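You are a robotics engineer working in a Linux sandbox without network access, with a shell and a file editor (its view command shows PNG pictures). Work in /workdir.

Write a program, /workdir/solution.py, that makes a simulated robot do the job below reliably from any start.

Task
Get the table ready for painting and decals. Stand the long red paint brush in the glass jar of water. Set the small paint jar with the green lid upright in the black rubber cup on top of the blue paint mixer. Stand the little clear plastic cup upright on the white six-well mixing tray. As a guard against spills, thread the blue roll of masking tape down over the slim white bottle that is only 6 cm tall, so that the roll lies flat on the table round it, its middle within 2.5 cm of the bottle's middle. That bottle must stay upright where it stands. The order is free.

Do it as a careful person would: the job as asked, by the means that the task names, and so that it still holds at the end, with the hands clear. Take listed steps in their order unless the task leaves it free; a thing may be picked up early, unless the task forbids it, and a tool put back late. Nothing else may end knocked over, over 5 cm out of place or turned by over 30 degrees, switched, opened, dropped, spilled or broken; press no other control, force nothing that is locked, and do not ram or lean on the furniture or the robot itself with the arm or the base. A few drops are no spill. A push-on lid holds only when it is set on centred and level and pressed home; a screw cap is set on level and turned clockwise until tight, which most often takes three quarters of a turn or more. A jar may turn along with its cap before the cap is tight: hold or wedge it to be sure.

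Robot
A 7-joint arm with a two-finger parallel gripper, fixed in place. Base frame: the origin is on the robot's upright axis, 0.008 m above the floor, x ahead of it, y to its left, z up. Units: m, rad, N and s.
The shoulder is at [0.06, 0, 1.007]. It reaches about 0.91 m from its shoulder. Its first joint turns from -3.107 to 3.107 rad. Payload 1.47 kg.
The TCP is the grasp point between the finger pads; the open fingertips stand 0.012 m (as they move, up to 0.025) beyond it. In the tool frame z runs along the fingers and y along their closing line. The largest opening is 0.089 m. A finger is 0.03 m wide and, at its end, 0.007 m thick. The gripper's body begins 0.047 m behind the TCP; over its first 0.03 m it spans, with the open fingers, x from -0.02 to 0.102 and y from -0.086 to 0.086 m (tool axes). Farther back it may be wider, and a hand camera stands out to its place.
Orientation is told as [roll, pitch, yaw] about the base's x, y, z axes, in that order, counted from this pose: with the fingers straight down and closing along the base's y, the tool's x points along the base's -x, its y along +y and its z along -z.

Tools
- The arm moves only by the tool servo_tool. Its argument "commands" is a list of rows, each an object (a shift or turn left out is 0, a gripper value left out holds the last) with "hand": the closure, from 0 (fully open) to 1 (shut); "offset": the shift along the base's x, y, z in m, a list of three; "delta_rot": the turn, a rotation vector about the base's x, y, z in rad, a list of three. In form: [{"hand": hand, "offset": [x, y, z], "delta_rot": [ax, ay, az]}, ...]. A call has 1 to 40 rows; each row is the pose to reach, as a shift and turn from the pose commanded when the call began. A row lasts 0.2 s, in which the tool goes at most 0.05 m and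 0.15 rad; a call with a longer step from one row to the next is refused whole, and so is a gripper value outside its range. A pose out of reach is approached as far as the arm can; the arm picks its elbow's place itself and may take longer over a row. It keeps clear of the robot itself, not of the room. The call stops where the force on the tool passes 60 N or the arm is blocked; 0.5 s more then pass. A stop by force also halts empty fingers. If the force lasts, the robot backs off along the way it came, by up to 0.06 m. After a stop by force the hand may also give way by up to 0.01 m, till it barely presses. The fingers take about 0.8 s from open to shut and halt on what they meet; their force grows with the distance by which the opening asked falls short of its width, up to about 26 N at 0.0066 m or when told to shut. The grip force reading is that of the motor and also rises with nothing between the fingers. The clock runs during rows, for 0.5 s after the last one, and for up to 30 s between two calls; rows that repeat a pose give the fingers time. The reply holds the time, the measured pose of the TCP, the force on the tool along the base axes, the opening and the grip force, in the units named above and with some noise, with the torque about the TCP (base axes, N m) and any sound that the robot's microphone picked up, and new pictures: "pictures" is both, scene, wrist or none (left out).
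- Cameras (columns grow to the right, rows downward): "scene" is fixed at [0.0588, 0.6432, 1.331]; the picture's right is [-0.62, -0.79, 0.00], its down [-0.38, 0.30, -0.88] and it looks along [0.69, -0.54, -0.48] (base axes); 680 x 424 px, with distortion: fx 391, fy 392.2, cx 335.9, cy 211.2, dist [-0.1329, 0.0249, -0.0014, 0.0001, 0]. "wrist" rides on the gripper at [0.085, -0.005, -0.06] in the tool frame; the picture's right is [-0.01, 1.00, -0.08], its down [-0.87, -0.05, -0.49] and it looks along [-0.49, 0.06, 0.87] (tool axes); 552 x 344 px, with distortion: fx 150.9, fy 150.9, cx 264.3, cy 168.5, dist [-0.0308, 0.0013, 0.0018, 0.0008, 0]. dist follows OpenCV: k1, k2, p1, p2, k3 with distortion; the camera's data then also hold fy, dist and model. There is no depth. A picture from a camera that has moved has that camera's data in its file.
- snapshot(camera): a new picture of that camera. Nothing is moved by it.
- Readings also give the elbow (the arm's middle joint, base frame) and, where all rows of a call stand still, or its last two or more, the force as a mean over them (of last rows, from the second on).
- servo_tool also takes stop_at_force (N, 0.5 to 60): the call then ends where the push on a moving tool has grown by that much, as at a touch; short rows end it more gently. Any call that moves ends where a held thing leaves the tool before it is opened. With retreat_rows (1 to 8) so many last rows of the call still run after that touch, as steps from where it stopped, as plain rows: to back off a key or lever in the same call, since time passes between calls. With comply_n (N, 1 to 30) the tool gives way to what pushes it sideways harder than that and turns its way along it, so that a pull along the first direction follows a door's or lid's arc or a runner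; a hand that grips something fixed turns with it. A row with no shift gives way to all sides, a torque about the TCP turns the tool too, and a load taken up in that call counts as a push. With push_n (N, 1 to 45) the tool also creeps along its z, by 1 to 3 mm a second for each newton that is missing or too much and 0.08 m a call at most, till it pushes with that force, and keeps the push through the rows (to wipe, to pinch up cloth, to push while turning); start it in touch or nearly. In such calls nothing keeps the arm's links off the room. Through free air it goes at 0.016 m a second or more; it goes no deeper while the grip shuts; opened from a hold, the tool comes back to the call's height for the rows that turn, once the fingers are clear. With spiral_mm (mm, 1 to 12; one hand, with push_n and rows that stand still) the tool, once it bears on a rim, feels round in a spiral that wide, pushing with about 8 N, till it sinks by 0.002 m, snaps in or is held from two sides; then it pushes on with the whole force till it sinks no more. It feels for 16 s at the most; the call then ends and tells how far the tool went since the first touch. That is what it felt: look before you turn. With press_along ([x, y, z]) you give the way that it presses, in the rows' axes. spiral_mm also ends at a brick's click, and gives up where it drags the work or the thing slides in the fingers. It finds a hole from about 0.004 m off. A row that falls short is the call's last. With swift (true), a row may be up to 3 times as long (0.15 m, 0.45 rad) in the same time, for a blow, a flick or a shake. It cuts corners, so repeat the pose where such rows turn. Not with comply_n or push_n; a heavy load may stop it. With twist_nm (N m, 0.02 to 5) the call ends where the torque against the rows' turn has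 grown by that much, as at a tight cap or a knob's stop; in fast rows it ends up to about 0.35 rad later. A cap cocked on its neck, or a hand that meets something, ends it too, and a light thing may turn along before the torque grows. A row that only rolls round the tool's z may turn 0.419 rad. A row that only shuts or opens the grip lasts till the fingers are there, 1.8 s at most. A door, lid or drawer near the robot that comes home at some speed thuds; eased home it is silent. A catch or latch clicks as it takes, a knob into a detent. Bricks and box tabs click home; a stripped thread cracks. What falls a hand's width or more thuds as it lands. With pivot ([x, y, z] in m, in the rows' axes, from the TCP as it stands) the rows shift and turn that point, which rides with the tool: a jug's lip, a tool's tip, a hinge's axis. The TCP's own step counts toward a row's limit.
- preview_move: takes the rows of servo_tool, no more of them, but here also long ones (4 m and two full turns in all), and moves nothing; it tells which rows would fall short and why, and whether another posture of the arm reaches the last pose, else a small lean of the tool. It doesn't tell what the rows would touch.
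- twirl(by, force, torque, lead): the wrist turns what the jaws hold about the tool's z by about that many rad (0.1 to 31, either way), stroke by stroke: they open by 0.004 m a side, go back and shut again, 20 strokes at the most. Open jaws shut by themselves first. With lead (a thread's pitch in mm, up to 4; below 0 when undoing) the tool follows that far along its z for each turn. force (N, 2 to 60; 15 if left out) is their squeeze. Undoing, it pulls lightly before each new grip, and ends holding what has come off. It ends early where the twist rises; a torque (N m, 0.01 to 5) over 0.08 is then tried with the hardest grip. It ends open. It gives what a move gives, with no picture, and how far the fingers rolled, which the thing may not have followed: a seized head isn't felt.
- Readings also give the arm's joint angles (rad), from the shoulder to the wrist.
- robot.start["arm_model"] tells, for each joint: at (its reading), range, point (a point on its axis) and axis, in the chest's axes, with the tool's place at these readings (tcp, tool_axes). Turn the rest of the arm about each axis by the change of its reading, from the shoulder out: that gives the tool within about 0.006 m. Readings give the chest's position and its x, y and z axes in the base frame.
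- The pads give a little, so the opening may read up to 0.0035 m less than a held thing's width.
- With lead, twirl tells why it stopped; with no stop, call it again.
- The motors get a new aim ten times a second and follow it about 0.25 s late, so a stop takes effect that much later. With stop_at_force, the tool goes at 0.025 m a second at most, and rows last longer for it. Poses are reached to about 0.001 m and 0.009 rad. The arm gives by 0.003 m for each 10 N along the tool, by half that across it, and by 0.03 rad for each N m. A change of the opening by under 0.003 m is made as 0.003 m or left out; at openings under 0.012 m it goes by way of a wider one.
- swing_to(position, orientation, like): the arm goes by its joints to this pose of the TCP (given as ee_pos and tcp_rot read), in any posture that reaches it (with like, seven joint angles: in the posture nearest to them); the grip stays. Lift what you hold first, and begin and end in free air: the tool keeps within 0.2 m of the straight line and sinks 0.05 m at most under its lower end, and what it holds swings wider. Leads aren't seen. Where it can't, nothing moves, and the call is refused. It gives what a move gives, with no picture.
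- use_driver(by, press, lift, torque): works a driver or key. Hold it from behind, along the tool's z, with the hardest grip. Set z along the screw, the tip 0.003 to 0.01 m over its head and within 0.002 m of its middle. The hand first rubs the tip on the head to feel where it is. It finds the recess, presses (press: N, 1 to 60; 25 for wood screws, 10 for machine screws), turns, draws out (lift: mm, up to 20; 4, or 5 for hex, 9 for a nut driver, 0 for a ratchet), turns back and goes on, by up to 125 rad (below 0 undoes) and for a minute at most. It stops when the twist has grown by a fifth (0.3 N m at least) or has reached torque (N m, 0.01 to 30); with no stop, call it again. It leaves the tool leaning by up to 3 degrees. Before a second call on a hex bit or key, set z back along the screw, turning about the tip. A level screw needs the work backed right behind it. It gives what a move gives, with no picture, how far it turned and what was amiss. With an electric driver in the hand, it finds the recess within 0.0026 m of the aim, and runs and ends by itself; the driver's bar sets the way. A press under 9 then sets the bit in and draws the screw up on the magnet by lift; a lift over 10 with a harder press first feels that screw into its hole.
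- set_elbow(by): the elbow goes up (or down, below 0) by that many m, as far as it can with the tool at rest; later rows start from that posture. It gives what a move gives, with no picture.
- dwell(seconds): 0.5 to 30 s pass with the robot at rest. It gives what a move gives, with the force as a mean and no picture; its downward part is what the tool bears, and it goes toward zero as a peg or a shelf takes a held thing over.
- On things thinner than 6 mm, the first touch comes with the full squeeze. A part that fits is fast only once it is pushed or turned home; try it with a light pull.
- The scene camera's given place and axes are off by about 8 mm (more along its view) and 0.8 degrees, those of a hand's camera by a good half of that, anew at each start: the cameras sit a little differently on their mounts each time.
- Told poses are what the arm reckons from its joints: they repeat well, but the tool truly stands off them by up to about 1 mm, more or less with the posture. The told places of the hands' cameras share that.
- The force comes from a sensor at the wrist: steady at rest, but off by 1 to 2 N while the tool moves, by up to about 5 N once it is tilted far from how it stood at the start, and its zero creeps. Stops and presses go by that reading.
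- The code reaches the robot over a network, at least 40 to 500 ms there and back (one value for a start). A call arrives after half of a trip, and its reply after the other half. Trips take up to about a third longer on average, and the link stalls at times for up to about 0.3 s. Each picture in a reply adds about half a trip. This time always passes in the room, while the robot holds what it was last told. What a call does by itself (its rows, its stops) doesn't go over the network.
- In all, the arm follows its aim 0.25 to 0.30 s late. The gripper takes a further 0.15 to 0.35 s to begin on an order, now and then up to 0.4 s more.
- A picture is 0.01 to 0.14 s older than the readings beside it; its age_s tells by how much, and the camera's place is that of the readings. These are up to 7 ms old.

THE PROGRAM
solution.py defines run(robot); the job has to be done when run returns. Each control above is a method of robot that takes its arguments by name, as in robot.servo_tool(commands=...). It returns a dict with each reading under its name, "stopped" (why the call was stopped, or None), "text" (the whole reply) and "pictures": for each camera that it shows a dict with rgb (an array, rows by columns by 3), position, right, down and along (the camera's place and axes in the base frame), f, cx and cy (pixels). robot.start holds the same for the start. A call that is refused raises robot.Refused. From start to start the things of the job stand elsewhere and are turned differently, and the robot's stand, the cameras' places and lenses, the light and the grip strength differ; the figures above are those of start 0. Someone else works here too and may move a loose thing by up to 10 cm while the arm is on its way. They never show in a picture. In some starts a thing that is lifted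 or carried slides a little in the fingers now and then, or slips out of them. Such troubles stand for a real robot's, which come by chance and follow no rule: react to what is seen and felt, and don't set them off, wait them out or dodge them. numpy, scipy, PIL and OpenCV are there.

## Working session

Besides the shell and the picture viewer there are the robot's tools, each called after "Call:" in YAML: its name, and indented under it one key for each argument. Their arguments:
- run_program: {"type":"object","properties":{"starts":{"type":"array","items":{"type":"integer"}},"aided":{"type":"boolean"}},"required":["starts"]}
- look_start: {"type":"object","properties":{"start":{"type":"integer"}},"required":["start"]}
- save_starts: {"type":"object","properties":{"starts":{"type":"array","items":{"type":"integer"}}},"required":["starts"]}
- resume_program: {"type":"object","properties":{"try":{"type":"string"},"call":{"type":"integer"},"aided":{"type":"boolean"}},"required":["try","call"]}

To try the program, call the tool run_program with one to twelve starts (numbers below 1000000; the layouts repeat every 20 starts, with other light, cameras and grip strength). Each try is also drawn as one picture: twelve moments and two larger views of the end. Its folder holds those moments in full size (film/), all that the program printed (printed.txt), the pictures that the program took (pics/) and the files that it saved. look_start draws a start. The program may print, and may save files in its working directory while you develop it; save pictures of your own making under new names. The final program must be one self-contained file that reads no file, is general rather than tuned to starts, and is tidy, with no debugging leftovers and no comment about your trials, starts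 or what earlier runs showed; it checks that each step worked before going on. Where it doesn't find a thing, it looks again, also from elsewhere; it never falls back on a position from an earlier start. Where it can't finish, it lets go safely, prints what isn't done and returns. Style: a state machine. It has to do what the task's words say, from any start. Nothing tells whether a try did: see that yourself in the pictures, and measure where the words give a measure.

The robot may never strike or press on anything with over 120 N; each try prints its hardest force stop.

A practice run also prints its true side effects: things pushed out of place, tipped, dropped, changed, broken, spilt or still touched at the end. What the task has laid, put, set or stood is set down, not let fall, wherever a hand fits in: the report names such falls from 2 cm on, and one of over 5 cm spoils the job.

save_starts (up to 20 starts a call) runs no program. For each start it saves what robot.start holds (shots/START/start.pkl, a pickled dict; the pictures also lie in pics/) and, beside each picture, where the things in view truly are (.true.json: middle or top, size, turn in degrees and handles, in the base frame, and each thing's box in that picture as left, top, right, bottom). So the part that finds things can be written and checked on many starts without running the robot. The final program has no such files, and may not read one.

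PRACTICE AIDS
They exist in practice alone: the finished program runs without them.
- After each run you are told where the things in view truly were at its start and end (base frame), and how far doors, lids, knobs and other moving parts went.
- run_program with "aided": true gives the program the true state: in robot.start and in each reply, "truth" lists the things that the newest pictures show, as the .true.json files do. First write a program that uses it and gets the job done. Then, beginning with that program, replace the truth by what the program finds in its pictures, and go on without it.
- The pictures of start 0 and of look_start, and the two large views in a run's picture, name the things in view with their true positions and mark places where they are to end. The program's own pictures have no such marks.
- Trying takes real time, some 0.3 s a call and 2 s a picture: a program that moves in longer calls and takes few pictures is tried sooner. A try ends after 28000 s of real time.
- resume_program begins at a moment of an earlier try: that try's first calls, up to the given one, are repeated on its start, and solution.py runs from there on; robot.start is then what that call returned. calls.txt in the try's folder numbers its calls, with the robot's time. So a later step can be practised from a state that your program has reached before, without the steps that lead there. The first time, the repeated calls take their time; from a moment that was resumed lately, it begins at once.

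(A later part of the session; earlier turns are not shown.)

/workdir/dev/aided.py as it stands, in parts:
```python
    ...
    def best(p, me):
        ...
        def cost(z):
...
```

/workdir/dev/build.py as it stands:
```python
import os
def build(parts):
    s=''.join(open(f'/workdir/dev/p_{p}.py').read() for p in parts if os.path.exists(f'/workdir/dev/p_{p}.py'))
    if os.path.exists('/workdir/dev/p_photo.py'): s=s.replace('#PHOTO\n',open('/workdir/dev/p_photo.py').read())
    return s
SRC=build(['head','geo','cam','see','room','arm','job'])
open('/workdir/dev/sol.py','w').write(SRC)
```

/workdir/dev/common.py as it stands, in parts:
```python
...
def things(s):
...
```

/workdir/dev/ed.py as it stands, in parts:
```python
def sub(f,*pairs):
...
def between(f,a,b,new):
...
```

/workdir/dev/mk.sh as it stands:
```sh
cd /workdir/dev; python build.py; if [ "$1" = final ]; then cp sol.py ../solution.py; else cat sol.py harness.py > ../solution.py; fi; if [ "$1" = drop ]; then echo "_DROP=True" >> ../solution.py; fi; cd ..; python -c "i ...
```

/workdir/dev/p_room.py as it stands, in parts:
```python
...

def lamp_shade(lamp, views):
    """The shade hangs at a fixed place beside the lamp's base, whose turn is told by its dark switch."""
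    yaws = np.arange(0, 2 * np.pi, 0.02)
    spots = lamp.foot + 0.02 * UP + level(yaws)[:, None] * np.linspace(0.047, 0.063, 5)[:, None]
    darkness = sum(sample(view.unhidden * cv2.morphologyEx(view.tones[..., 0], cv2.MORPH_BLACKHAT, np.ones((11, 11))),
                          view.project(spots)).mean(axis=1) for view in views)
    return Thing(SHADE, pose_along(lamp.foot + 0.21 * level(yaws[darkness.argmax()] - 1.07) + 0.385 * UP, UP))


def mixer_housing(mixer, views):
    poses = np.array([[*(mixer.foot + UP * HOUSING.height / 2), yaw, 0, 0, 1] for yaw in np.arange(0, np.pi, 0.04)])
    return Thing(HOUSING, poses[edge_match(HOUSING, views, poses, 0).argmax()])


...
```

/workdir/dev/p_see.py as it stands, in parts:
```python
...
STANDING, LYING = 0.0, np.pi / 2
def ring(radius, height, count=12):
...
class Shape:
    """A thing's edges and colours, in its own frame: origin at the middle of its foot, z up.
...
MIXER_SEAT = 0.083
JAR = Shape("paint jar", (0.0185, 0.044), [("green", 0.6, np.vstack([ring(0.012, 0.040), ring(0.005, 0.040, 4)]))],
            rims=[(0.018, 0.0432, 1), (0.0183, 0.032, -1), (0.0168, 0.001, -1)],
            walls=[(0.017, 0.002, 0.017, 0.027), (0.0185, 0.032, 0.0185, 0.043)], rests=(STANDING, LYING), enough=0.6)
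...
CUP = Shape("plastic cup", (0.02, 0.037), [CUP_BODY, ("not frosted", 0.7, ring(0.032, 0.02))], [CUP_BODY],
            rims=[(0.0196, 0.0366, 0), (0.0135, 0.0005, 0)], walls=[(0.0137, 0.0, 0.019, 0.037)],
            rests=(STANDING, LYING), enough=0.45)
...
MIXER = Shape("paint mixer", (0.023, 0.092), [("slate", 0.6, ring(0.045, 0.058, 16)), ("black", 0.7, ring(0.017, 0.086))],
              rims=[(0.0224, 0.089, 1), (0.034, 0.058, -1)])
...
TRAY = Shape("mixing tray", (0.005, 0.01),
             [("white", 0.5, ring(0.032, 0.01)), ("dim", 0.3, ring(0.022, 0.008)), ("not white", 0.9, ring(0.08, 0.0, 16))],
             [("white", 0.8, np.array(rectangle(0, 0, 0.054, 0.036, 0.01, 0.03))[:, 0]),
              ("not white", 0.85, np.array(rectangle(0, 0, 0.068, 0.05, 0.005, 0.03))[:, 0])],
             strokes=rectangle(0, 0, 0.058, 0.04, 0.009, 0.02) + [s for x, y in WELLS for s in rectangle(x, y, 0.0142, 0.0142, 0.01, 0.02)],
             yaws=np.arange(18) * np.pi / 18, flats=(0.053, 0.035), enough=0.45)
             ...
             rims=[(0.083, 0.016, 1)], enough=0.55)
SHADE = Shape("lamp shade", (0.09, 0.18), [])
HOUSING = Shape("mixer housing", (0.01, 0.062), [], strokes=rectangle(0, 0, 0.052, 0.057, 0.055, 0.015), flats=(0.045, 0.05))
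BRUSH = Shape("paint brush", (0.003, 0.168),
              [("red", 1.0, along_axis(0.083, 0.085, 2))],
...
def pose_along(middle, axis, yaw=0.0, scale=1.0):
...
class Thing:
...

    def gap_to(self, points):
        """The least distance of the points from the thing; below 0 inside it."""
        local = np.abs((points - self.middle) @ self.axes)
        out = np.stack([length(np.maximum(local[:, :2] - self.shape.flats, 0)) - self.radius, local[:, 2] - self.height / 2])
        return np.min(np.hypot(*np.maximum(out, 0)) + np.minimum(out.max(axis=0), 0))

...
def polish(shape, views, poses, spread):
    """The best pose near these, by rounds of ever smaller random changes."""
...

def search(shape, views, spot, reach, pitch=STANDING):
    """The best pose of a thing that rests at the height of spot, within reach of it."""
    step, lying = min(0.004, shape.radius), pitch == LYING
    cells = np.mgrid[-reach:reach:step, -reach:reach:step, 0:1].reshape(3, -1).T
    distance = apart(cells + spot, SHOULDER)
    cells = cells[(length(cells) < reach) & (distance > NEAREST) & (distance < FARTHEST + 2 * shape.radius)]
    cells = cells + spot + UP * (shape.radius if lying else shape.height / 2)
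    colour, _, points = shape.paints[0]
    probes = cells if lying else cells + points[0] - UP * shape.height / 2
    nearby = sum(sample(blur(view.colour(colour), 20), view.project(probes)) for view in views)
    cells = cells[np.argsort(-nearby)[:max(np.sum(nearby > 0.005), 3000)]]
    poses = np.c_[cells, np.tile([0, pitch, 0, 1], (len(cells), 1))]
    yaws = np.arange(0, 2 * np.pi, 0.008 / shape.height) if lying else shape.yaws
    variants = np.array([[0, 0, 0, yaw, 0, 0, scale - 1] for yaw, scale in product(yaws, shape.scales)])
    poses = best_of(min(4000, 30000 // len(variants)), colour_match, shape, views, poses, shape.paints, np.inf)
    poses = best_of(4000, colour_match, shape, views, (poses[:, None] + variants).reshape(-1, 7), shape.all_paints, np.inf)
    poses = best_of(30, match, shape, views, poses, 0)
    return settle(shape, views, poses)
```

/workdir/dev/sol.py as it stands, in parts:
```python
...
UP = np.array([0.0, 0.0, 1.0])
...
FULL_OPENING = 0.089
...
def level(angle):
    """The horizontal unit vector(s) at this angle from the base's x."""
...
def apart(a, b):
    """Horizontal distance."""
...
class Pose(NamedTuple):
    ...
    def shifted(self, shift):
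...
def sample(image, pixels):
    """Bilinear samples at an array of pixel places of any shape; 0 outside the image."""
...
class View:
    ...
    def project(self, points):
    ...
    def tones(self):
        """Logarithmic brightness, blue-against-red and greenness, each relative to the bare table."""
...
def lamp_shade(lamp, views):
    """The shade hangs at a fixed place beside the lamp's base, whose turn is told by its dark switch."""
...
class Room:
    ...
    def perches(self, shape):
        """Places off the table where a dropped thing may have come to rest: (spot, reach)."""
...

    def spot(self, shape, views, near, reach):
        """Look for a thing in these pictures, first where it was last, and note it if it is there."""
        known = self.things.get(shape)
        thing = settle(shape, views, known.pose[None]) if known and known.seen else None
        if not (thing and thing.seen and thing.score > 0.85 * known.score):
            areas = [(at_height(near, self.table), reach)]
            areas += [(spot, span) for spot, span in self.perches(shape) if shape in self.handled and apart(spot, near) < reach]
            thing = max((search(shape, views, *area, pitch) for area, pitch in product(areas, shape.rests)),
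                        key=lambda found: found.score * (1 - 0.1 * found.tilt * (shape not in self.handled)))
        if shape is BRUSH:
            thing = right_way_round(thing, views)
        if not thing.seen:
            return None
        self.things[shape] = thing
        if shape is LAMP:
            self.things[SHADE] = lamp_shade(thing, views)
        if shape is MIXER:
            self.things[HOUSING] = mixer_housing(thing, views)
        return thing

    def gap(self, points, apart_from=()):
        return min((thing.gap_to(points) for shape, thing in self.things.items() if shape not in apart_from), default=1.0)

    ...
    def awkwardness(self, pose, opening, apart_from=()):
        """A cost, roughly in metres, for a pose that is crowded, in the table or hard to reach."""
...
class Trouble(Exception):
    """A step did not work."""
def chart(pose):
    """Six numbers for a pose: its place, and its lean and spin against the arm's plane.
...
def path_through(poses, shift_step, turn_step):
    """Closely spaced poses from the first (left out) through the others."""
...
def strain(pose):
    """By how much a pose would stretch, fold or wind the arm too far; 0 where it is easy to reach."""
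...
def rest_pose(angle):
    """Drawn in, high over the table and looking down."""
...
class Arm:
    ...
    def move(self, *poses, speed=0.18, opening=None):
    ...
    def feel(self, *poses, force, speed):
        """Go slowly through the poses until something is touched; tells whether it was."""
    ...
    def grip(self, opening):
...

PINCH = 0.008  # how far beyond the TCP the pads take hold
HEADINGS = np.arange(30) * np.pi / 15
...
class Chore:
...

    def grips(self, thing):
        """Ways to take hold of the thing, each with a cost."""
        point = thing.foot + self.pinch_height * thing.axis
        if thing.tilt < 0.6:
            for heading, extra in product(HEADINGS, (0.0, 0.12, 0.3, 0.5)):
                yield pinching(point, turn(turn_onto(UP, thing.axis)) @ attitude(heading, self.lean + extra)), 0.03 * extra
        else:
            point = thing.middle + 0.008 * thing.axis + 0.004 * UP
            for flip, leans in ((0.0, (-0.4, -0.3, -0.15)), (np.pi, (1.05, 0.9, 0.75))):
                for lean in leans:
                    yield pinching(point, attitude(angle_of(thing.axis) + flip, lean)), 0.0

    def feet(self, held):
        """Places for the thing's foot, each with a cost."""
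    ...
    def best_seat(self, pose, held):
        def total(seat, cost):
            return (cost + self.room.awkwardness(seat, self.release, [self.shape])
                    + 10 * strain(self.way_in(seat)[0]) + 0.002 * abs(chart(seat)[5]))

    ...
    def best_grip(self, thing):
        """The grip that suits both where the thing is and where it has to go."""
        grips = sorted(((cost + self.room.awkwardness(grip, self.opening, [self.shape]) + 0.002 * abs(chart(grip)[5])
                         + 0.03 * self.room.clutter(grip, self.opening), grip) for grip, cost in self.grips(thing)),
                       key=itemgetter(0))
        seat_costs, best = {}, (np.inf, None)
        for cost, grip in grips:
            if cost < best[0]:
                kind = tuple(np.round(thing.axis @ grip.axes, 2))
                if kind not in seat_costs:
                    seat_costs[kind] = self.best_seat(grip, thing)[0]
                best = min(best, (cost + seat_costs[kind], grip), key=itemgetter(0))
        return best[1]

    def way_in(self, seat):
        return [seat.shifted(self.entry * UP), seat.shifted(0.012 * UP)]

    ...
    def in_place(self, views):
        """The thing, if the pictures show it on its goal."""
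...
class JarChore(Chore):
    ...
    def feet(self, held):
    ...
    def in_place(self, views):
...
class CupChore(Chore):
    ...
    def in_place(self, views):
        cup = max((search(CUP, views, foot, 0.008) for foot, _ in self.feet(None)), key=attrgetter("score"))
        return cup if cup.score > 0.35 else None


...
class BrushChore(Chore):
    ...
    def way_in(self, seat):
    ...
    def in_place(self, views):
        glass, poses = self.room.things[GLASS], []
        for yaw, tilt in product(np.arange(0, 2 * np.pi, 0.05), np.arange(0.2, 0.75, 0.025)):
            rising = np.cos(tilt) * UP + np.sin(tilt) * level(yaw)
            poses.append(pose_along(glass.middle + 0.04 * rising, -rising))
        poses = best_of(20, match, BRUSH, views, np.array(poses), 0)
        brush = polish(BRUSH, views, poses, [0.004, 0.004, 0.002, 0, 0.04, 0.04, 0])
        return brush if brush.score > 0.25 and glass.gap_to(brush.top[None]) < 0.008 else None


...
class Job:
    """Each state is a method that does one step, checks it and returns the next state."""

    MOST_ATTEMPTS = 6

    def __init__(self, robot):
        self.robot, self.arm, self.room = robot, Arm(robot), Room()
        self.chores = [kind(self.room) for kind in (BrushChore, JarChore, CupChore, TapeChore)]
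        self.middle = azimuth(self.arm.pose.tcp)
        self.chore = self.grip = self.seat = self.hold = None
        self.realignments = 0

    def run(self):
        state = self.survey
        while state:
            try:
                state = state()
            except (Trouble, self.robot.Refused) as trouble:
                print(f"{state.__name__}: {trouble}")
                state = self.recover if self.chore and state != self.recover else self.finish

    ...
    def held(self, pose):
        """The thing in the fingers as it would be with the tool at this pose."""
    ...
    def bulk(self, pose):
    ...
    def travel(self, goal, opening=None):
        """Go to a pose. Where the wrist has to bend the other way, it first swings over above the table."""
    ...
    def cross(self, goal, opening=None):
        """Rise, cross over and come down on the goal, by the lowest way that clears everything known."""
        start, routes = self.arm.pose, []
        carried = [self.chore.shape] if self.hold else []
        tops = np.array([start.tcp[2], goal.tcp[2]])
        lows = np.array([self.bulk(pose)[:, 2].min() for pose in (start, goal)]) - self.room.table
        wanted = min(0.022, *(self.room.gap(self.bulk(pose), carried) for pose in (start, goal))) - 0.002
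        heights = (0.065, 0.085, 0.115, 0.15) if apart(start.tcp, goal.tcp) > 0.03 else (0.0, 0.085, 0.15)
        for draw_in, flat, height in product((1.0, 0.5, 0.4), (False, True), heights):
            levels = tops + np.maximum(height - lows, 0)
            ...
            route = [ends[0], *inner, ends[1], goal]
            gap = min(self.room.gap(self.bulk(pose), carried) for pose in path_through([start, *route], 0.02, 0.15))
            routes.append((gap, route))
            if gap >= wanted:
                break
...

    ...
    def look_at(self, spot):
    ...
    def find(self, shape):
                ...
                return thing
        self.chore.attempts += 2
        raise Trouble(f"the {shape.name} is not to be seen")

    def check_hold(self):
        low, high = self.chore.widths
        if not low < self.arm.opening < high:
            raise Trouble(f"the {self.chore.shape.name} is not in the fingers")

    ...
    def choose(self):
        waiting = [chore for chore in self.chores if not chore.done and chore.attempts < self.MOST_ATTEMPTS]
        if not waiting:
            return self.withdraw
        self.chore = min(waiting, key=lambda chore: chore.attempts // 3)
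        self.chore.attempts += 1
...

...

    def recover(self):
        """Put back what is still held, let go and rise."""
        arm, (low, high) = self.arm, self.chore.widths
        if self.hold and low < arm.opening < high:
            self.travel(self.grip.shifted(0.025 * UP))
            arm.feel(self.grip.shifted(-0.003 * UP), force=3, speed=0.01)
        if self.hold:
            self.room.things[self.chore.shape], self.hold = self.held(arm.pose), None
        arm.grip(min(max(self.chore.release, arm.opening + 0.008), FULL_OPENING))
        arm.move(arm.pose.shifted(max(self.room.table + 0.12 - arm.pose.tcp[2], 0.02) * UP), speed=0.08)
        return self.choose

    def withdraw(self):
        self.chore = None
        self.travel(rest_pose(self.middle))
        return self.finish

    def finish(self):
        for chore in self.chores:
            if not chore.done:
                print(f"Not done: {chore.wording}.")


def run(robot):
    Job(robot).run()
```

```bash
cd /workdir/dev; cat > /tmp/e1.py <<'E'
from ed import *
sub('p_see.py','''    def gap_to(self, points):
        """The least distance of the points from the thing; below 0 inside it."""''','''    def gaps(self, points):
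        """The distances of the points from the thing; below 0 inside it."""''',
'return np.min(np.hypot(*np.maximum(out, 0)) + np.minimum(out.max(axis=0), 0))','return np.hypot(*np.maximum(out, 0)) + np.minimum(out.max(axis=0), 0)',
'SHADE = Shape("lamp shade", (0.09, 0.18), [])\n','SHADE = Shape("lamp shade", (0.09, 0.18), [])\nWALL = Shape("wall", (0.2, 2.0), [], flats=(0.0, 2.0))\n',
'''def search(shape, views, spot, reach, pitch=STANDING):
    """The best pose of a thing that rests at the height of spot, within reach of it."""''','''def search(shape, views, spot, reach, pitch=STANDING, clear_of=None):
    """The best pose of a thing that rests at the height of spot, within reach of it."""''',
'''    cells = cells + spot + UP''','''    if clear_of:
        cells = cells[clear_of.gaps(cells + spot) > 0.6 * shape.radius]
    cells = cells + spot + UP''')
between('p_room.py','def lamp_shade','def mixer_housing','''def round_the_lamp(lamp, views):
    """The shade and the wall behind the lamp, from the lamp's base, whose turn is told by its dark switch."""
    yaws = np.arange(0, 2 * np.pi, 0.02)
    spots = lamp.foot + 0.02 * UP + level(yaws)[:, None] * np.linspace(0.047, 0.063, 5)[:, None]
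    darkness = sum(sample(view.unhidden * cv2.morphologyEx(view.tones[..., 0], cv2.MORPH_BLACKHAT, np.ones((11, 11))),
                          view.project(spots)).mean(axis=1) for view in views)
    switch = yaws[darkness.argmax()]
    return {SHADE: Thing(SHADE, pose_along(lamp.foot + 0.21 * level(switch - 1.07) + 0.385 * UP, UP)),
            WALL: Thing(WALL, pose_along(lamp.foot + (0.1 + WALL.radius) * level(switch + 1.4), UP, switch + 1.4))}


''')
E
cat ed.py; sed -n '/def perches/,/def gap/p' p_room.py | head -3
```

```text
def sub(f,*pairs):
    p=f'/workdir/dev/{f}.py'; s=open(p).read()
    for a,b in zip(pairs[::2],pairs[1::2]):
        assert s.count(a)==1,(s.count(a),a)
        s=s.replace(a,b)
    open(p,'w').write(s)
def between(f,a,b,new):
    p=f'/workdir/dev/{f}.py'; s=open(p).read(); assert s.count(a)==1,(s.count(a),a)
    i=s.index(a); j=s.index(b,i+1); open(p,'w').write(s[:i]+new+s[j:])
    def perches(self, shape):
        """Places off the table where a dropped thing may have come to rest: (spot, reach)."""
        if shape is CUP and TRAY in self.things:
```

```bash
cd /workdir/dev; sed -i "s/\.py'/'/g" /tmp/e1.py; cat >> /tmp/e1.py <<'E'
between('p_room','    def perches','    def spot','')
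sub('p_room','''            areas += [(spot, span) for spot, span in self.perches(shape) if shape in self.handled and apart(spot, near) < reach]
            thing = max((search(shape, views, *area, pitch) for area, pitch in product(areas, shape.rests)),
''','''            if shape is JAR and JAR in self.handled:
                areas.append((self.things[MIXER].foot + (MIXER_SEAT + 0.002) * UP, 0.015))
            lookalike = self.things.get(TRAY) if shape is CUP else None
            thing = max((search(shape, views, *area, pitch, lookalike) for area, pitch in product(areas, shape.rests)),
''','self.things[SHADE] = lamp_shade(thing, views)','self.things.update(round_the_lamp(thing, views))',
'thing.gap_to(points) for','thing.gaps(points).min() for')
sub('p_job','glass.gap_to(brush.top[None]) < 0.008','glass.gaps(brush.top[None])[0] < 0.008',
'''        cup = max((search(CUP, views, foot, 0.008) for foot, _ in self.feet(None)), key=attrgetter("score"))
        return cup if cup.score > 0.35 else None
''','''        """The cup shows its outline, and its bottom veils the dark corners of the wells under it."""
        for (foot, _), view in product(self.feet(None), views):
            cup = polish(CUP, [view], pose_along(foot + UP * CUP.height / 2, UP)[None], [0.0012, 0.0012, 0, 0, 0, 0, 0])
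            contrast = sample(view.tones[..., 0], view.project(foot + ring(0.009, 0.0, 24))).std()
            if cup.score - 2 * contrast > 0.25 and apart(cup.foot, foot) < 0.007:
                return cup
        return None
''',
'''                    + 10 * strain(self.way_in(seat)[0]) + 0.002 * abs(chart(seat)[5]))''','''                    + 10 * strain(self.way_in(seat)[0]) + np.abs(chart(seat)[3:]) @ (0.01, 0, 0.002))''',
'''                best = min(best, (cost + seat_costs[kind], grip), key=itemgetter(0))
        return best[1]
''','''                best = min(best, (cost + seat_costs[kind], grip), key=itemgetter(0))
        if self.room.awkwardness(best[1], self.opening, [self.shape]) > 0.06:
            self.put_off(f"there is no room for the hand at the {self.shape.name}")
        return best[1]
''',
'''    def grips(self, thing):
        """Ways to take''','''    def put_off(self, reason):
        """Give up for now, so that the other chores come first."""
        self.attempts += -self.attempts % ATTEMPTS_IN_A_ROW
        raise Trouble(reason)

    def grips(self, thing):
        """Ways to take''',
'PINCH = 0.008 ','ATTEMPTS_IN_A_ROW, MOST_ATTEMPTS = 3, 6\nPINCH = 0.008 ',
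'''    MOST_ATTEMPTS = 6

''','',
'''        self.chore.attempts += 2
        raise Trouble(f"the {shape.name} is not to be seen")''','''        return self.chore.put_off(f"the {shape.name} is not to be seen")''',
'''        self.realignments = 0

    def run(self):
        state = self.survey
''','''        self.realignments, self.reviewed = 0, False

    def run(self):
        after_trouble = {self.survey: self.finish, self.put_back: self.lower, self.lower: self.let_go,
                         self.let_go: self.choose, self.withdraw: self.finish}
        state = self.survey
''',
'state = self.recover if self.chore and state != self.recover else self.finish','state = after_trouble.get(state, self.recover)',
'wanted = min(0.022, *(self.room.gap(self.bulk(pose), carried) for pose in (start, goal))) - 0.002','wanted = np.clip(min(self.room.gap(self.bulk(pose), carried) for pose in (start, goal)) - 0.002, 0.008, 0.02)',
'for pose in path_through([start, *route], 0.02, 0.15))','for pose in path_through(route[:-1], 0.02, 0.15))',
'''chore.attempts < self.MOST_ATTEMPTS]
        if not waiting:
            return self.withdraw
        self.chore = min(waiting, key=lambda chore: chore.attempts // 3)''','''chore.attempts < MOST_ATTEMPTS]
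        if not waiting:
            return self.withdraw if self.reviewed else self.review
        self.chore = min(waiting, key=lambda chore: chore.attempts // ATTEMPTS_IN_A_ROW)''',
'''    def check_hold(self):
        low, high = self.chore.widths
        if not low < self.arm.opening < high:
''','''    def holding(self):
        return self.hold and self.chore.widths[0] < self.arm.opening < self.chore.widths[1]

    def check_hold(self):
        if not self.holding():
''')
between('p_job','    def recover','    def finish','''    def recover(self):
        return self.put_back if self.holding() else self.let_go

    def put_back(self):
        self.travel(self.grip.shifted(0.025 * UP))
        return self.lower

    def lower(self):
        """Let what is held down until it rests on something."""
        if self.holding():
            depth = self.bulk(self.arm.pose)[:, 2].min() - self.room.table + 0.003
            self.arm.feel(self.arm.pose.shifted(-depth * UP), force=3, speed=0.01)
        return self.let_go

    def let_go(self):
        arm = self.arm
        if self.hold:
            self.room.things[self.chore.shape], self.hold = self.held(arm.pose), None
        arm.grip(min(max(self.chore.release, arm.opening + 0.008), FULL_OPENING))
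        depth = np.clip(self.room.table + 0.17 - arm.pose.tcp[2], 0.01, 0.08)
        arm.move(arm.pose.shifted(-depth * arm.pose.axes[:, 2]), speed=0.08)
        return self.choose

    def review(self):
        """Look once more whether everything still stands where it was put."""
        self.reviewed = True
        for chore in filter(attrgetter("done"), reversed(self.chores)):
            chore.done = bool(chore.in_place(self.look_at(self.room.things[chore.goal].top)))
        return self.choose

    def withdraw(self):
        self.travel(rest_pose(self.middle))
        return self.finish

''')
E
python /tmp/e1.py 2>&1 | tail -3 || true; cp /tmp/e1.py ./e1.py; grep -c "def gaps" p_see.py
```

```text
  File "/tmp/e1.py", line 1, in <module>
    from ed import *
ModuleNotFoundError: No module named 'ed'
0
```

```bash
cd /workdir/dev; python e1.py && rm e1.py && sh mk.sh drop
```

```text
1294 dev/sol.py
```

Call:
run_program:
  starts: [22,23,25,27,29,33]
  aided: true

```text
start 22: the program ran to its end; ended at 1331 s after 624 calls; force stops 0; side effects: paint olive tipped; cup tipped; cup was dropped, not set down; picture: runs/014_start22/film.png
truly, at the start (base frame, m): paint brush middle [0.315, -0.249, 0.765], turned 80.0 degrees; rinsing jar middle [0.481, -0.598, 0.803], turned -95.0 degrees; paint jar middle [0.37, -0.401, 0.782], turned -108.0 degrees; rubber cup of the mixer top [0.361, -0.521, 0.845], turned -93.0 degrees; mixing cup middle [0.283, -0.144, 0.78], turned -140.0 degrees; six-well mixing tray middle [0.692, -0.207, 0.767], turned -90.0 degrees; masking tape middle [0.418, -0.214, 0.774], turned -93.0 degrees; white work table top [0.528, 0.131, 0.762], turned -93.0 degrees; decal solution bottle middle [0.482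, -0.317, 0.792], turned -93.0 degrees; model seat middle [0.443, -0.132, 0.774], turned 84.0 degrees; front seat base middle [0.343, -0.062, 0.767], turned -31.0 degrees; model seat middle [0.465, -0.136, 0.774], turned 77.0 degrees; nipper handle middle [0.428, -0.064, 0.768], turned to -0.0 degrees (shut 0.0, open 19.0); seat painting stick middle [0.453, -0.134, 0.763], turned -9.0 degrees; bottle cap middle [0.482, -0.317, 0.82], turned -93.0 degrees; sprue nippers middle [0.418, -0.032, 0.768], turned -93.0 degrees
truly, at the end (base frame, m): paint brush middle [0.493, -0.611, 0.836], turned 126.0 degrees; rinsing jar middle [0.481, -0.598, 0.803], turned -95.0 degrees; paint jar middle [0.361, -0.52, 0.868], turned -168.0 degrees; rubber cup of the mixer top [0.361, -0.521, 0.844], turned -93.0 degrees; mixing cup middle [0.504, -0.167, 0.778], turned 52.0 degrees; six-well mixing tray middle [0.692, -0.207, 0.767], turned -90.0 degrees; masking tape middle [0.489, -0.33, 0.774], turned 164.0 degrees; white work table top [0.528, 0.131, 0.762], turned -93.0 degrees; decal solution bottle middle [0.5, -0.317, 0.792], turned -95.0 degrees; bottle cap middle [0.5, -0.317, 0.82], turned -95.0 degrees; model seat middle [0.442, -0.13, 0.774], turned 86.0 degrees; jar lid middle [0.361, -0.52, 0.85], turned -168.0 degrees; model seat middle [0.465, -0.133, 0.774], turned 79.0 degrees; mixer cup middle [0.361, -0.521, 0.843], slid to -0.0 (shut 0.0, open 0.004); seat painting stick middle [0.452, -0.131, 0.763], turned -7.0 degrees; model seat middle [0.488, -0.136, 0.774], turned 84.0 degrees
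truly, parts that move: nipper handle turns from 0 (shut) to 19 (open) degrees: -0 at the start, -0 to -0 on the way, -0 at the end; mixer cup slides from 0 (shut) to 4 (open) mm: -0 at the start, -0 to 0.6 on the way, -0 at the end; mixer switch turns from -14 (shut) to 14 (open) degrees: -14 at the start, -14 to -14 on the way, -14 at the end; desk lamp switch slides from 0 (shut) to 2 (open) mm: -0 at the start, -0 to -0 on the way, -0 at the end
set_down: INJECTED: the held thing left the tool
put_back: the arm fell short
align: INJECTED: the held thing left the tool
set_down: the paint jar does not come to rest on its place
verify: the paint jar is not in the mixer's cup
align: INJECTED: the held thing left the tool
approach: the plastic cup does not stay where it is seen
approach: the plastic cup does not stay where it is seen
set_down: INJECTED: the held thing left the tool
locate: the paint mixer is not to be seen
approach: the plastic cup does not stay where it is seen
approach: the plastic cup does not stay where it is seen
approach: the plastic cup does not stay where it is seen
Not done: the paint jar is not in the mixer's cup.
Not done: the plastic cup is not on the mixing tray.

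start 23: the program ran to its end; ended at 804 s after 394 calls; force stops 0; side effects: paint olive tipped; cup tipped; brush red was dropped, not set down; picture: runs/014_start23/film.png
truly, at the start (base frame, m): paint brush middle [0.507, 0.094, 0.77], turned -28.0 degrees; rinsing jar middle [0.811, 0.102, 0.808], turned -49.0 degrees; paint jar middle [0.574, 0.141, 0.788], turned -46.0 degrees; rubber cup of the mixer top [0.678, 0.051, 0.85], turned -40.0 degrees; mixing cup middle [0.409, 0.182, 0.786], turned 67.0 degrees; six-well mixing tray middle [0.594, 0.492, 0.772], turned -147.0 degrees; masking tape middle [0.466, 0.281, 0.78], turned -40.0 degrees; white work table top [0.256, 0.575, 0.767], turned -40.0 degrees; decal solution bottle middle [0.588, 0.27, 0.798], turned -40.0 degrees; bottle cap middle [0.588, 0.27, 0.825], turned -40.0 degrees; model seat middle [0.416, 0.349, 0.78], turned 137.0 degrees; jar lid middle [0.541, 0.401, 0.805], turned -25.0 degrees; model seat middle [0.432, 0.365, 0.78], turned 130.0 degrees; model seat middle [0.449, 0.381, 0.78], turned 135.0 degrees; seat painting stick middle [0.423, 0.356, 0.768], turned 44.0 degrees; model seat middle [0.466, 0.397, 0.78], turned 139.0 degrees
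truly, at the end (base frame, m): paint brush middle [0.645, 0.144, 0.77], turned 164.0 degrees; rinsing jar middle [0.811, 0.102, 0.808], turned -49.0 degrees; paint jar middle [0.517, 0.158, 0.785], turned -106.0 degrees; rubber cup of the mixer top [0.678, 0.051, 0.85], turned -40.0 degrees; mixing cup middle [0.51, 0.358, 0.784], turned 115.0 degrees; six-well mixing tray middle [0.594, 0.492, 0.772], turned -147.0 degrees; masking tape middle [0.595, 0.253, 0.78], turned -11.0 degrees; white work table top [0.256, 0.575, 0.767], turned -40.0 degrees; decal solution bottle middle [0.588, 0.27, 0.798], turned -40.0 degrees; jar lid middle [0.501, 0.164, 0.785], turned -106.0 degrees; front seat base middle [0.3, 0.311, 0.773], turned 22.0 degrees; model seat middle [0.416, 0.349, 0.78], turned 137.0 degrees; model seat middle [0.432, 0.365, 0.78], turned 130.0 degrees; seat painting stick middle [0.423, 0.356, 0.768], turned 44.0 degrees; nipper handle middle [0.352, 0.378, 0.774], turned to -0.0 degrees (shut 0.0, open 19.0); bottle cap middle [0.588, 0.27, 0.825], turned -40.0 degrees
truly, parts that move: nipper handle turns from 0 (shut) to 19 (open) degrees: -0 at the start, -0 to -0 on the way, -0 at the end; mixer cup slides from 0 (shut) to 4 (open) mm: -0 at the start, -0 to -0 on the way, -0 at the end; mixer switch turns from -14 (shut) to 14 (open) degrees: -14 at the start, -14 to -14 on the way, -14 at the end; leaf of the pointed tweezers turns from 0 (shut) to 1 (open) degrees: -0 at the start, -0 to -0 on the way, -0 at the end; desk lamp switch slides from 0 (shut) to 2 (open) mm: -0 at the start, -0 to -0 on the way, -0 at the end
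align: INJECTED: the held thing left the tool
approach: there is no room for the hand at the paint brush
align: INJECTED: the held thing left the tool
align: the paint mixer is not where it was
align: the paint mixer is not where it was
align: INJECTED: the held thing left the tool
approach: there is no room for the hand at the plastic cup
align: INJECTED: the held thing left the tool
approach: there is no room for the hand at the paint brush
align: the paint mixer is not where it was
align: the paint mixer is not where it was
align: the paint mixer is not where it was
approach: there is no room for the hand at the plastic cup
Not done: the brush is not in the glass jar.
Not done: the paint jar is not in the mixer's cup.
Not done: the plastic cup is not on the mixing tray.

start 25: the program ran to its end; ended at 765 s after 335 calls; force stops 0; side effects: masking tape on the floor; masking tape was dropped, not set down; brush red was dropped, not set down; picture: runs/014_start25/film.png
truly, at the start (base frame, m): paint brush middle [0.45, 0.034, 0.773], turned 139.0 degrees; rinsing jar middle [0.764, -0.032, 0.811], turned -37.0 degrees; paint jar middle [0.544, 0.046, 0.79], turned -44.0 degrees; rubber cup of the mixer top [0.63, -0.058, 0.853], turned -50.0 degrees; mixing cup middle [0.338, 0.137, 0.789], turned -29.0 degrees; six-well mixing tray middle [0.678, 0.379, 0.775], turned -138.0 degrees; masking tape middle [0.463, 0.206, 0.783], turned -50.0 degrees; decal solution bottle middle [0.58, 0.174, 0.8], turned -50.0 degrees; mixer cup middle [0.63, -0.058, 0.852], slid to -0.0 (shut 0.0, open 0.004); jar lid middle [0.544, 0.046, 0.808], turned -44.0 degrees; paint mixer middle [0.63, -0.058, 0.806], turned -50.0 degrees; bottle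 cap middle [0.58, 0.174, 0.828], turned -50.0 degrees; paint mixer plug middle [0.803, -0.172, 0.91], turned -140.0 degrees
truly, at the end (base frame, m): paint brush middle [0.782, -0.035, 0.845], turned 161.0 degrees; rinsing jar middle [0.764, -0.032, 0.811], turned -37.0 degrees; paint jar middle [0.63, -0.057, 0.873], turned 3.0 degrees; rubber cup of the mixer top [0.63, -0.058, 0.853], turned -50.0 degrees; mixing cup middle [0.692, 0.39, 0.799], turned 137.0 degrees; six-well mixing tray middle [0.678, 0.379, 0.775], turned -138.0 degrees; white work table top [0.308, 0.532, 0.77], turned -50.0 degrees; decal solution bottle middle [0.583, 0.16, 0.8], turned -43.0 degrees; bottle cap middle [0.583, 0.16, 0.828], turned -43.0 degrees; jar lid middle [0.63, -0.057, 0.891], turned 3.0 degrees; mixer cup middle [0.63, -0.058, 0.852], slid to -0.0 (shut 0.0, open 0.004); model seat middle [0.414, 0.278, 0.783], turned 134.0 degrees; paint mixer middle [0.63, -0.058, 0.806], turned -50.0 degrees; model seat middle [0.431, 0.293, 0.783], turned 127.0 degrees; seat painting stick middle [0.421, 0.285, 0.771], turned 41.0 degrees; mixer switch middle [0.602, -0.12, 0.802], turned to -14.0 degrees (shut -14.0, open 14.0)
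truly, parts that move: mixer cup slides from 0 (shut) to 4 (open) mm: -0 at the start, -0 to 0.4 on the way, -0 at the end; mixer switch turns from -14 (shut) to 14 (open) degrees: -14 at the start, -14 to -14 on the way, -14 at the end; nipper handle turns from 0 (shut) to 19 (open) degrees: -0 at the start, -0 to -0 on the way, -0 at the end; desk lamp switch slides from 0 (shut) to 2 (open) mm: -0 at the start, -0 to -0 on the way, -0 at the end; paints drawer slides from 0 (shut) to 340 (open) mm: 0 at the start, 0 to 0 on the way, 0 at the end; tools drawer slides from 0 (shut) to 340 (open) mm: 0 at the start, 0 to 0 on the way, 0 at the end; leaf of the pointed tweezers turns from 0 (shut) to 1 (open) degrees: -0 at the start, -0 to -0 on the way, -0 at the end
set_down: INJECTED: the held thing left the tool
align: INJECTED: the held thing left the tool
align: INJECTED: the held thing left the tool
set_down: INJECTED: the held thing left the tool
align: the arm fell short
put_back: the arm fell short
locate: the masking tape is not to be seen
locate: the masking tape is not to be seen
Not done: the masking tape is not round the white bottle.

start 27: the program ran to its end; ended at 661 s after 282 calls; force stops 0; side effects: paint olive tipped; paint olive was dropped, not set down; brush red was dropped, not set down; picture: runs/014_start27/film.png
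truly, at the start (base frame, m): paint brush middle [0.466, 0.094, 0.765], turned -44.0 degrees; rinsing jar middle [0.748, 0.115, 0.803], turned -29.0 degrees; paint jar middle [0.539, 0.14, 0.782], turned -31.0 degrees; rubber cup of the mixer top [0.627, 0.06, 0.845], turned -42.0 degrees; mixing cup middle [0.46, 0.179, 0.781], turned -60.0 degrees; six-well mixing tray middle [0.568, 0.553, 0.767], turned 64.0 degrees; masking tape middle [0.423, 0.297, 0.775], turned -42.0 degrees; decal solution bottle middle [0.544, 0.282, 0.792], turned -42.0 degrees; bottle cap middle [0.544, 0.282, 0.82], turned -42.0 degrees; jar lid middle [0.539, 0.14, 0.8], turned -31.0 degrees; jar lid middle [0.502, 0.415, 0.8], turned -27.0 degrees; mixer cup middle [0.627, 0.06, 0.844], slid to -0.0 (shut 0.0, open 0.004); paint jar middle [0.502, 0.415, 0.782], turned -27.0 degrees; model seat middle [0.375, 0.367, 0.775], turned 135.0 degrees; model seat middle [0.392, 0.383, 0.775], turned 128.0 degrees; model seat middle [0.409, 0.398, 0.775], turned 133.0 degrees
truly, at the end (base frame, m): paint brush middle [0.76, 0.096, 0.847], turned 156.0 degrees; rinsing jar middle [0.748, 0.115, 0.803], turned -29.0 degrees; paint jar middle [0.554, 0.205, 0.779], turned -60.0 degrees; rubber cup of the mixer top [0.627, 0.06, 0.845], turned -42.0 degrees; mixing cup middle [0.559, 0.536, 0.791], turned -21.0 degrees; six-well mixing tray middle [0.568, 0.553, 0.767], turned 64.0 degrees; masking tape middle [0.532, 0.296, 0.775], turned -71.0 degrees; white work table top [0.223, 0.598, 0.762], turned -42.0 degrees; decal solution bottle middle [0.544, 0.282, 0.792], turned -42.0 degrees; bottle cap middle [0.544, 0.282, 0.82], turned -42.0 degrees; jar lid middle [0.567, 0.216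, 0.78], turned -59.0 degrees; mixer cup middle [0.627, 0.06, 0.844], slid to -0.0 (shut 0.0, open 0.004); paint mixer middle [0.627, 0.06, 0.798], turned -42.0 degrees; model seat middle [0.375, 0.367, 0.775], turned 135.0 degrees; mixer switch middle [0.608, -0.006, 0.794], turned to -14.0 degrees (shut -14.0, open 14.0); model seat middle [0.392, 0.383, 0.775], turned 128.0 degrees
truly, parts that move: mixer cup slides from 0 (shut) to 4 (open) mm: -0 at the start, -0 to -0 on the way, -0 at the end; mixer switch turns from -14 (shut) to 14 (open) degrees: -14 at the start, -14 to -14 on the way, -14 at the end; nipper handle turns from 0 (shut) to 19 (open) degrees: -0 at the start, -0 to -0 on the way, -0 at the end; desk lamp switch slides from 0 (shut) to 2 (open) mm: -0 at the start, -0 to -0 on the way, -0 at the end; leaf of the pointed tweezers turns from 0 (shut) to 1 (open) degrees: -0 at the start, -0 to -0 on the way, -0 at the end
set_down: INJECTED: the held thing left the tool
approach: there is no room for the hand at the paint brush
align: INJECTED: the held thing left the tool
approach: there is no room for the hand at the paint jar
align: INJECTED: the held thing left the tool
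align: INJECTED: the held thing left the tool
locate: the paint brush is not to be seen
approach: there is no room for the hand at the paint jar
Not done: the brush is not in the glass jar.
Not done: the paint jar is not in the mixer's cup.

start 29: the program ran to its end; ended at 831 s after 363 calls; force stops 0; side effects: paint olive tipped; cup tipped; paint olive was dropped, not set down; masking tape was dropped, not set down; masking tape was let fall 6 cm into its place; picture: runs/014_start29/film.png
truly, at the start (base frame, m): paint brush middle [0.333, 0.3, 0.763], turned -19.0 degrees; rinsing jar middle [0.558, 0.478, 0.8], turned -19.0 degrees; paint jar middle [0.376, 0.377, 0.78], turned 1.0 degrees; rubber cup of the mixer top [0.492, 0.357, 0.842], turned -5.0 degrees; mixing cup middle [0.093, 0.301, 0.778], turned -155.0 degrees; six-well mixing tray middle [0.227, 0.722, 0.764], turned -114.0 degrees; masking tape middle [0.186, 0.421, 0.771], turned -5.0 degrees; white work table top [-0.156, 0.539, 0.759], turned -5.0 degrees; decal solution bottle middle [0.291, 0.483, 0.79], turned -5.0 degrees; bottle cap middle [0.291, 0.483, 0.817], turned -5.0 degrees; front seat base middle [0.033, 0.349, 0.765], turned 57.0 degrees; nipper handle middle [0.037, 0.434, 0.766], turned to -0.0 degrees (shut 0.0, open 19.0); model seat middle [0.104, 0.475, 0.772], turned 179.0 degrees; sprue nippers middle [0.004, 0.425, 0.766], turned -5.0 degrees; model seat middle [0.106, 0.498, 0.772], turned 172.0 degrees; jar lid middle [0.177, 0.562, 0.797], turned 10.0 degrees
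truly, at the end (base frame, m): paint brush middle [0.574, 0.487, 0.834], turned -148.0 degrees; rinsing jar middle [0.558, 0.478, 0.8], turned -19.0 degrees; paint jar middle [0.54, 0.274, 0.777], turned 103.0 degrees; rubber cup of the mixer top [0.492, 0.357, 0.842], turned -5.0 degrees; mixing cup middle [0.142, 0.556, 0.776], turned 18.0 degrees; six-well mixing tray middle [0.227, 0.722, 0.764], turned -114.0 degrees; masking tape middle [0.288, 0.464, 0.771], turned 89.0 degrees; white work table top [-0.156, 0.539, 0.759], turned -5.0 degrees; decal solution bottle middle [0.29, 0.482, 0.79], turned -4.0 degrees; bottle cap middle [0.29, 0.482, 0.817], turned -4.0 degrees; mixer cup middle [0.492, 0.357, 0.841], slid to -0.0 (shut 0.0, open 0.004); paint mixer middle [0.492, 0.357, 0.796], turned -5.0 degrees; model seat middle [0.103, 0.476, 0.772], turned -180.0 degrees; mixer switch middle [0.517, 0.293, 0.791], turned to -14.0 degrees (shut -14.0, open 14.0); jar lid middle [0.177, 0.562, 0.797], turned 10.0 degrees; front seat base middle [0.033, 0.349, 0.765], turned 57.0 degrees
truly, parts that move: nipper handle turns from 0 (shut) to 19 (open) degrees: -0 at the start, -0 to -0 on the way, -0 at the end; mixer cup slides from 0 (shut) to 4 (open) mm: -0 at the start, -0 to -0 on the way, -0 at the end; mixer switch turns from -14 (shut) to 14 (open) degrees: -14 at the start, -14 to -14 on the way, -14 at the end; desk lamp switch slides from 0 (shut) to 2 (open) mm: -0 at the start, -0 to -0 on the way, -0 at the end
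align: INJECTED: the held thing left the tool
align: INJECTED: the held thing left the tool
locate: the paint jar is not to be seen
align: INJECTED: the held thing left the tool
locate: the plastic cup is not to be seen
set_down: INJECTED: the held thing left the tool
locate: the paint jar is not to be seen
locate: the plastic cup is not to be seen
Not done: the paint jar is not in the mixer's cup.
Not done: the plastic cup is not on the mixing tray.

start 33: the program ran to its end; ended at 764 s after 344 calls; force stops 0; side effects: paint olive tipped; picture: runs/014_start33/film.png
truly, at the start (base frame, m): paint brush middle [0.381, 0.082, 0.762], turned 123.0 degrees; rinsing jar middle [0.749, 0.059, 0.8], turned -25.0 degrees; paint jar middle [0.546, 0.091, 0.779], turned -59.0 degrees; rubber cup of the mixer top [0.626, -0.001, 0.842], turned -41.0 degrees; mixing cup middle [0.305, 0.2, 0.778], turned 14.0 degrees; six-well mixing tray middle [0.621, 0.493, 0.764], turned -8.0 degrees; masking tape middle [0.428, 0.235, 0.771], turned -123.0 degrees; white work table top [0.215, 0.532, 0.759], turned -41.0 degrees; decal solution bottle middle [0.541, 0.22, 0.789], turned -41.0 degrees; brush cap middle [0.225, 0.451, 0.798], turned 23.0 degrees; cement bottle middle [0.225, 0.451, 0.788], turned 23.0 degrees; spare wheel carrier middle [0.201, 0.391, 0.762], turned -41.0 degrees; model truck body middle [0.151, 0.502, 0.773], turned -13.0 degrees; rear seat base middle [0.144, 0.41, 0.763], turned -51.0 degrees; modelling mat middle [0.155, 0.463, 0.76], turned -41.0 degrees; leaf of the pointed tweezers middle [0.128, 0.414, 0.766], turned to -0.0 degrees (shut 0.0, open 1.0)
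truly, at the end (base frame, m): paint brush middle [0.766, 0.053, 0.834], turned 166.0 degrees; rinsing jar middle [0.749, 0.059, 0.8], turned -25.0 degrees; paint jar middle [0.507, -0.025, 0.782], turned -101.0 degrees; rubber cup of the mixer top [0.626, -0.001, 0.842], turned -41.0 degrees; mixing cup middle [0.638, 0.489, 0.788], turned -69.0 degrees; six-well mixing tray middle [0.621, 0.493, 0.764], turned -8.0 degrees; masking tape middle [0.534, 0.234, 0.771], turned 122.0 degrees; white work table top [0.215, 0.532, 0.759], turned -41.0 degrees; decal solution bottle middle [0.541, 0.22, 0.789], turned -41.0 degrees; bottle cap middle [0.541, 0.22, 0.817], turned -41.0 degrees; mixer cup middle [0.626, -0.001, 0.841], slid to -0.0 (shut 0.0, open 0.004); jar lid middle [0.507, -0.025, 0.765], turned -101.0 degrees; model seat middle [0.376, 0.306, 0.772], turned 135.0 degrees; paint mixer middle [0.626, -0.001, 0.795], turned -41.0 degrees; model seat middle [0.393, 0.321, 0.772], turned 128.0 degrees; seat painting stick middle [0.383, 0.313, 0.76], turned 42.0 degrees
truly, parts that move: leaf of the pointed tweezers turns from 0 (shut) to 1 (open) degrees: -0 at the start, -0 to -0 on the way, -0 at the end; nipper handle turns from 0 (shut) to 19 (open) degrees: -0 at the start, -0 to -0 on the way, -0 at the end; mixer cup slides from 0 (shut) to 4 (open) mm: -0 at the start, -0 to -0 on the way, -0 at the end; mixer switch turns from -14 (shut) to 14 (open) degrees: -14 at the start, -14 to -14 on the way, -14 at the end; desk lamp switch slides from 0 (shut) to 2 (open) mm: -0 at the start, -0 to -0 on the way, -0 at the end
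align: stopped in row 4: the held thing left the tool; the commanded pose is now the measured one
align: stopped in row 5: the held thing left the tool; the commanded pose is now the measured one
align: INJECTED: the held thing left the tool
set_down: INJECTED: the held thing left the tool
locate: the paint jar is not to be seen
align: INJECTED: the held thing left the tool
align: INJECTED: the held thing left the tool
locate: the paint jar is not to be seen
Not done: the paint jar is not in the mixer's cup.
```

```bash
cd /workdir/dev; for r in 014_start33 013_start33 012_start21 011_start1; do grep -B7 "^   #.*held thing left" ../runs/$r/out.txt | grep "#" | sed 's/ F=.*w=/ w=/; s/q=.*\]//' | cut -c1-100; echo; done; python seg.py 014_start25 'DROP masking' 40 'grasp|lift|align|put_back|lower'
```

```text
   #32 servo t=81.5 p=[0.398, 0.059, 0.784] w=0.0048 g=26.1    
   #33 servo t=82.7 p=[0.3975, 0.0591, 0.8138] w=0.0048 g=26.3    
   #34 servo t=83.7 p=[0.3977, 0.0591, 0.8135] w=0.0048 g=25.9  PIC  
   #35 servo t=85.3 p=[0.4092, 0.0677, 0.8574] w=0.0 g=22.7   stopped in row 4: the held thing left 
   #56 servo t=130.0 p=[0.4056, 0.0562, 0.784] w=0.0056 g=26.9    
   #57 servo t=131.2 p=[0.4046, 0.0558, 0.8138] w=0.0056 g=27.0    
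   #58 servo t=132.2 p=[0.4049, 0.0556, 0.8138] w=0.0056 g=26.1  PIC  
   #59 servo t=134.1 p=[0.419, 0.069, 0.86] w=0.0 g=22.9   stopped in row 5: the held thing left the
   #81 servo t=180.7 p=[0.4046, 0.0487, 0.8135] w=0.0056 g=26.8    
   #82 servo t=181.7 p=[0.4045, 0.0488, 0.8138] w=0.0056 g=26.8  PIC  
   #84 servo t=186.5 p=[0.4048, 0.0488, 0.8495] w=0.0 g=23.2   INJECTED: the held thing left the too
   #98 servo t=214.4 p=[0.568, 0.0002, 0.9104] w=0.036 g=28.0    
   #99 servo t=215.4 p=[0.5678, 0.0004, 0.9101] w=0.036 g=28.0  PIC  
   #101 servo t=220.7 p=[0.604, -0.0008, 0.9101] w=0.0 g=22.6   INJECTED: the held thing left the to
   #165 servo t=362.6 p=[0.3056, 0.1975, 0.8286] w=0.0381 g=9.5    
   #166 servo t=363.6 p=[0.3057, 0.1975, 0.8284] w=0.0381 g=9.3  PIC  
   #168 servo t=369.9 p=[0.4891, 0.3627, 0.8633] w=0.0376 g=7.9   INJECTED: the held thing left the 
   #210 servo t=460.2 p=[0.4623, 0.2022, 0.8217] w=0.0208 g=28.1    
   #211 servo t=461.2 p=[0.4624, 0.2022, 0.8225] w=0.0208 g=27.9  PIC  
   #213 servo t=467.1 p=[0.4825, 0.128, 0.8733] w=0.0 g=16.1   INJECTED: the held thing left the too

   #35 servo t=92.5 p=[0.4659, 0.0554, 0.7929] w=0.0224 g=0.1    
   #36 servo t=94.8 p=[0.4655, 0.0562, 0.7844] w=0.0224 g=0.2   stopped in row 8: the force on the t
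   #37 servo t=95.9 p=[0.4657, 0.0564, 0.7843] w=0.0224 g=0.1    
   #38 servo t=98.3 p=[0.4657, 0.0564, 0.7843] w=0.0056 g=27.2    
   #39 servo t=99.5 p=[0.4655, 0.0567, 0.8136] w=0.0 g=20.3    
   #40 servo t=100.0 p=[0.4656, 0.0567, 0.8137] w=0.0 g=21.2  PIC stopped in row 1: the held thing l
   #62 servo t=146.3 p=[0.4569, 0.0437, 0.8137] w=0.0056 g=27.1    
   #63 servo t=147.4 p=[0.4571, 0.0437, 0.8139] w=0.0056 g=26.6  PIC  
   #65 servo t=154.0 p=[0.4706, 0.1154, 0.8943] w=0.0 g=23.1   INJECTED: the held thing left the too
   #116 servo t=258.8 p=[0.5691, 0.0007, 0.9098] w=0.036 g=27.8    
   #117 servo t=259.8 p=[0.569, 0.0008, 0.9098] w=0.036 g=27.7  PIC  
   #119 servo t=265.1 p=[0.6229, -0.0014, 0.9104] w=0.0347 g=27.8   INJECTED: the held thing left th
   #157 servo t=340.3 p=[0.3064, 0.1978, 0.8289] w=0.0376 g=10.5    
   #158 servo t=341.3 p=[0.3065, 0.1979, 0.8287] w=0.0376 g=10.3  PIC  
   #160 servo t=347.2 p=[0.4107, 0.2924, 0.8641] w=0.0336 g=0.0   INJECTED: the held thing left the 
   #178 servo t=383.0 p=[0.4651, 0.1425, 0.8743] w=0.0208 g=27.6    
   #179 servo t=384.0 p=[0.4651, 0.1426, 0.8744] w=0.0208 g=27.8  PIC  
   #181 servo t=388.7 p=[0.4855, 0.1467, 0.8742] w=0.0 g=16.3   INJECTED: the held thing left the to

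   #88 servo t=186.6 p=[0.6616, 0.3844, 0.8356] w=0.0376 g=6.1    
   #89 servo t=188.3 p=[0.6614, 0.3845, 0.8348] w=0.0376 g=5.7  PIC  
   #90 servo t=190.3 p=[0.7031, 0.4146, 0.8355] w=0.034 g=0.2   stopped in row 3: the held thing lef

   #40 servo t=98.3 p=[0.5476, -0.0878, 0.7886] w=0.0057 g=26.3    
   #41 servo t=99.3 p=[0.5471, -0.088, 0.818] w=0.0057 g=26.2    
   #42 servo t=100.2 p=[0.5474, -0.0882, 0.8183] w=0.0057 g=25.6  PIC  
   #43 servo t=101.9 p=[0.5472, -0.0878, 0.9684] w=0.0 g=21.7   stopped in row 5: the held thing lef

DROP masking tape [.59,.111,.886]
PRINT set_down: INJECTED: the held thing left the tool
recover:masking tape
let_go:masking tape
choose:masking tape
locate:masking tape
weak white bottle s=.32 m=[.604,.1303,.8033] tilt=0 yaw=0 sc=1.00 ERR=[7.0,-9.0,4.0] ttilt=49
spot white bottle None
spot  white bottle s=.64 m=[.3397,-.4049,.8033] tilt=0 yaw=0 sc=1.00 ERR=[-257.0,-544.0,4.0] ttilt=49
spot  white bottle s=.44 m=[.2957,-.5842,.8033] tilt=0 yaw=0 sc=1.00 ERR=[-301.0,-723.0,4.0] ttilt=49
in_place None
spot  masking tape s=.94 m=[.5886,.1606,.7846] tilt=0 yaw=0 sc=1.06 ERR=[2.0,1.0,2.0] ttilt=0
approach:masking tape
seat [.2654,-.5234,.805,.2697,.0121,1.6157] cost=.285
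grip [.558,.199,.804,.066,-.262,.248] awk=.000 clut=.00
spot  masking tape s=.89 m=[.5882,.1603,.7846] tilt=0 yaw=0 sc=1.06 ERR=[1.0,.0,2.0] ttilt=0
grasp:masking tape
#179 t=396.0 p=[.5578,.1992,.8044] F=[.0,.4,.0] w=.0396 g=.0
#180 t=398.2 p=[.5575,.199,.8042] F=[-.1,.2,.2] w=.0208 g=25.6
lift:masking tape
#181 t=399.4 p=[.5574,.1992,.8345] F=[.0,.3,-1.5] w=.0208 g=25.5
#182 t=40.4 p=[.5575,.1993,.8343] F=[.0,.4,-1.5] w=.0208 g=26.2 PIC
inspect masking tape s=.97 m=[.5871,.1634,.8142] tilt=2 yaw=152 sc=1.06 ERR=[.0,.0,1.0] ttilt=0 in tool [-.0024,.0464,.0201] [.25,-.03,-.97]
align:masking tape
seat [.2662,-.5266,.8069,.2517,.0422,1.6084] cost=.342
#183 t=406.8 p=[.2959,-.3399,.8828] F=[.0,.4,-1.3] w=.0196 g=26.1
#184 t=409.4 p=[.1879,-.5599,.8864] F=[-.2,.4,-1.3] w=.0196 g=26.4
#185 t=41.5 p=[.1884,-.5599,.8863] F=[-.1,.4,-1.4] w=.0196 g=25.9 PIC
inspect masking tape s=.91 m=[.2104,-.6004,.8647] tilt=6 yaw=-161 sc=1.06 ERR=[-1.0,-.0,1.0] ttilt=6 in tool [-.0015,.0465,.0205] [.15,-.04,-.99]
spot white bottle None
seat [.2563,-.533,.8076,.1318,.0751,1.8371] cost=.366
#186 t=413.3 p=[.1503,-.5976,.8854] F=[-1.1,15.5,.0] w=.0196 g=25.8
PRINT align: the arm fell short
recover:masking tape
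put_back:masking tape
#187 t=42.0 p=[.3539,-.0086,.883] F=[-.1,.4,-1.0] w=.0192 g=25.9
PRINT put_back: the arm fell short
lower:masking tape
#188 t=424.8 p=[.3539,-.0085,.8433] F=[.1,.5,-1.0] w=.0192 g=26.3
#189 t=429.4 p=[.3539,-.0087,.8058] F=[.0,.4,-1.2] w=.0192 g=26.3
```

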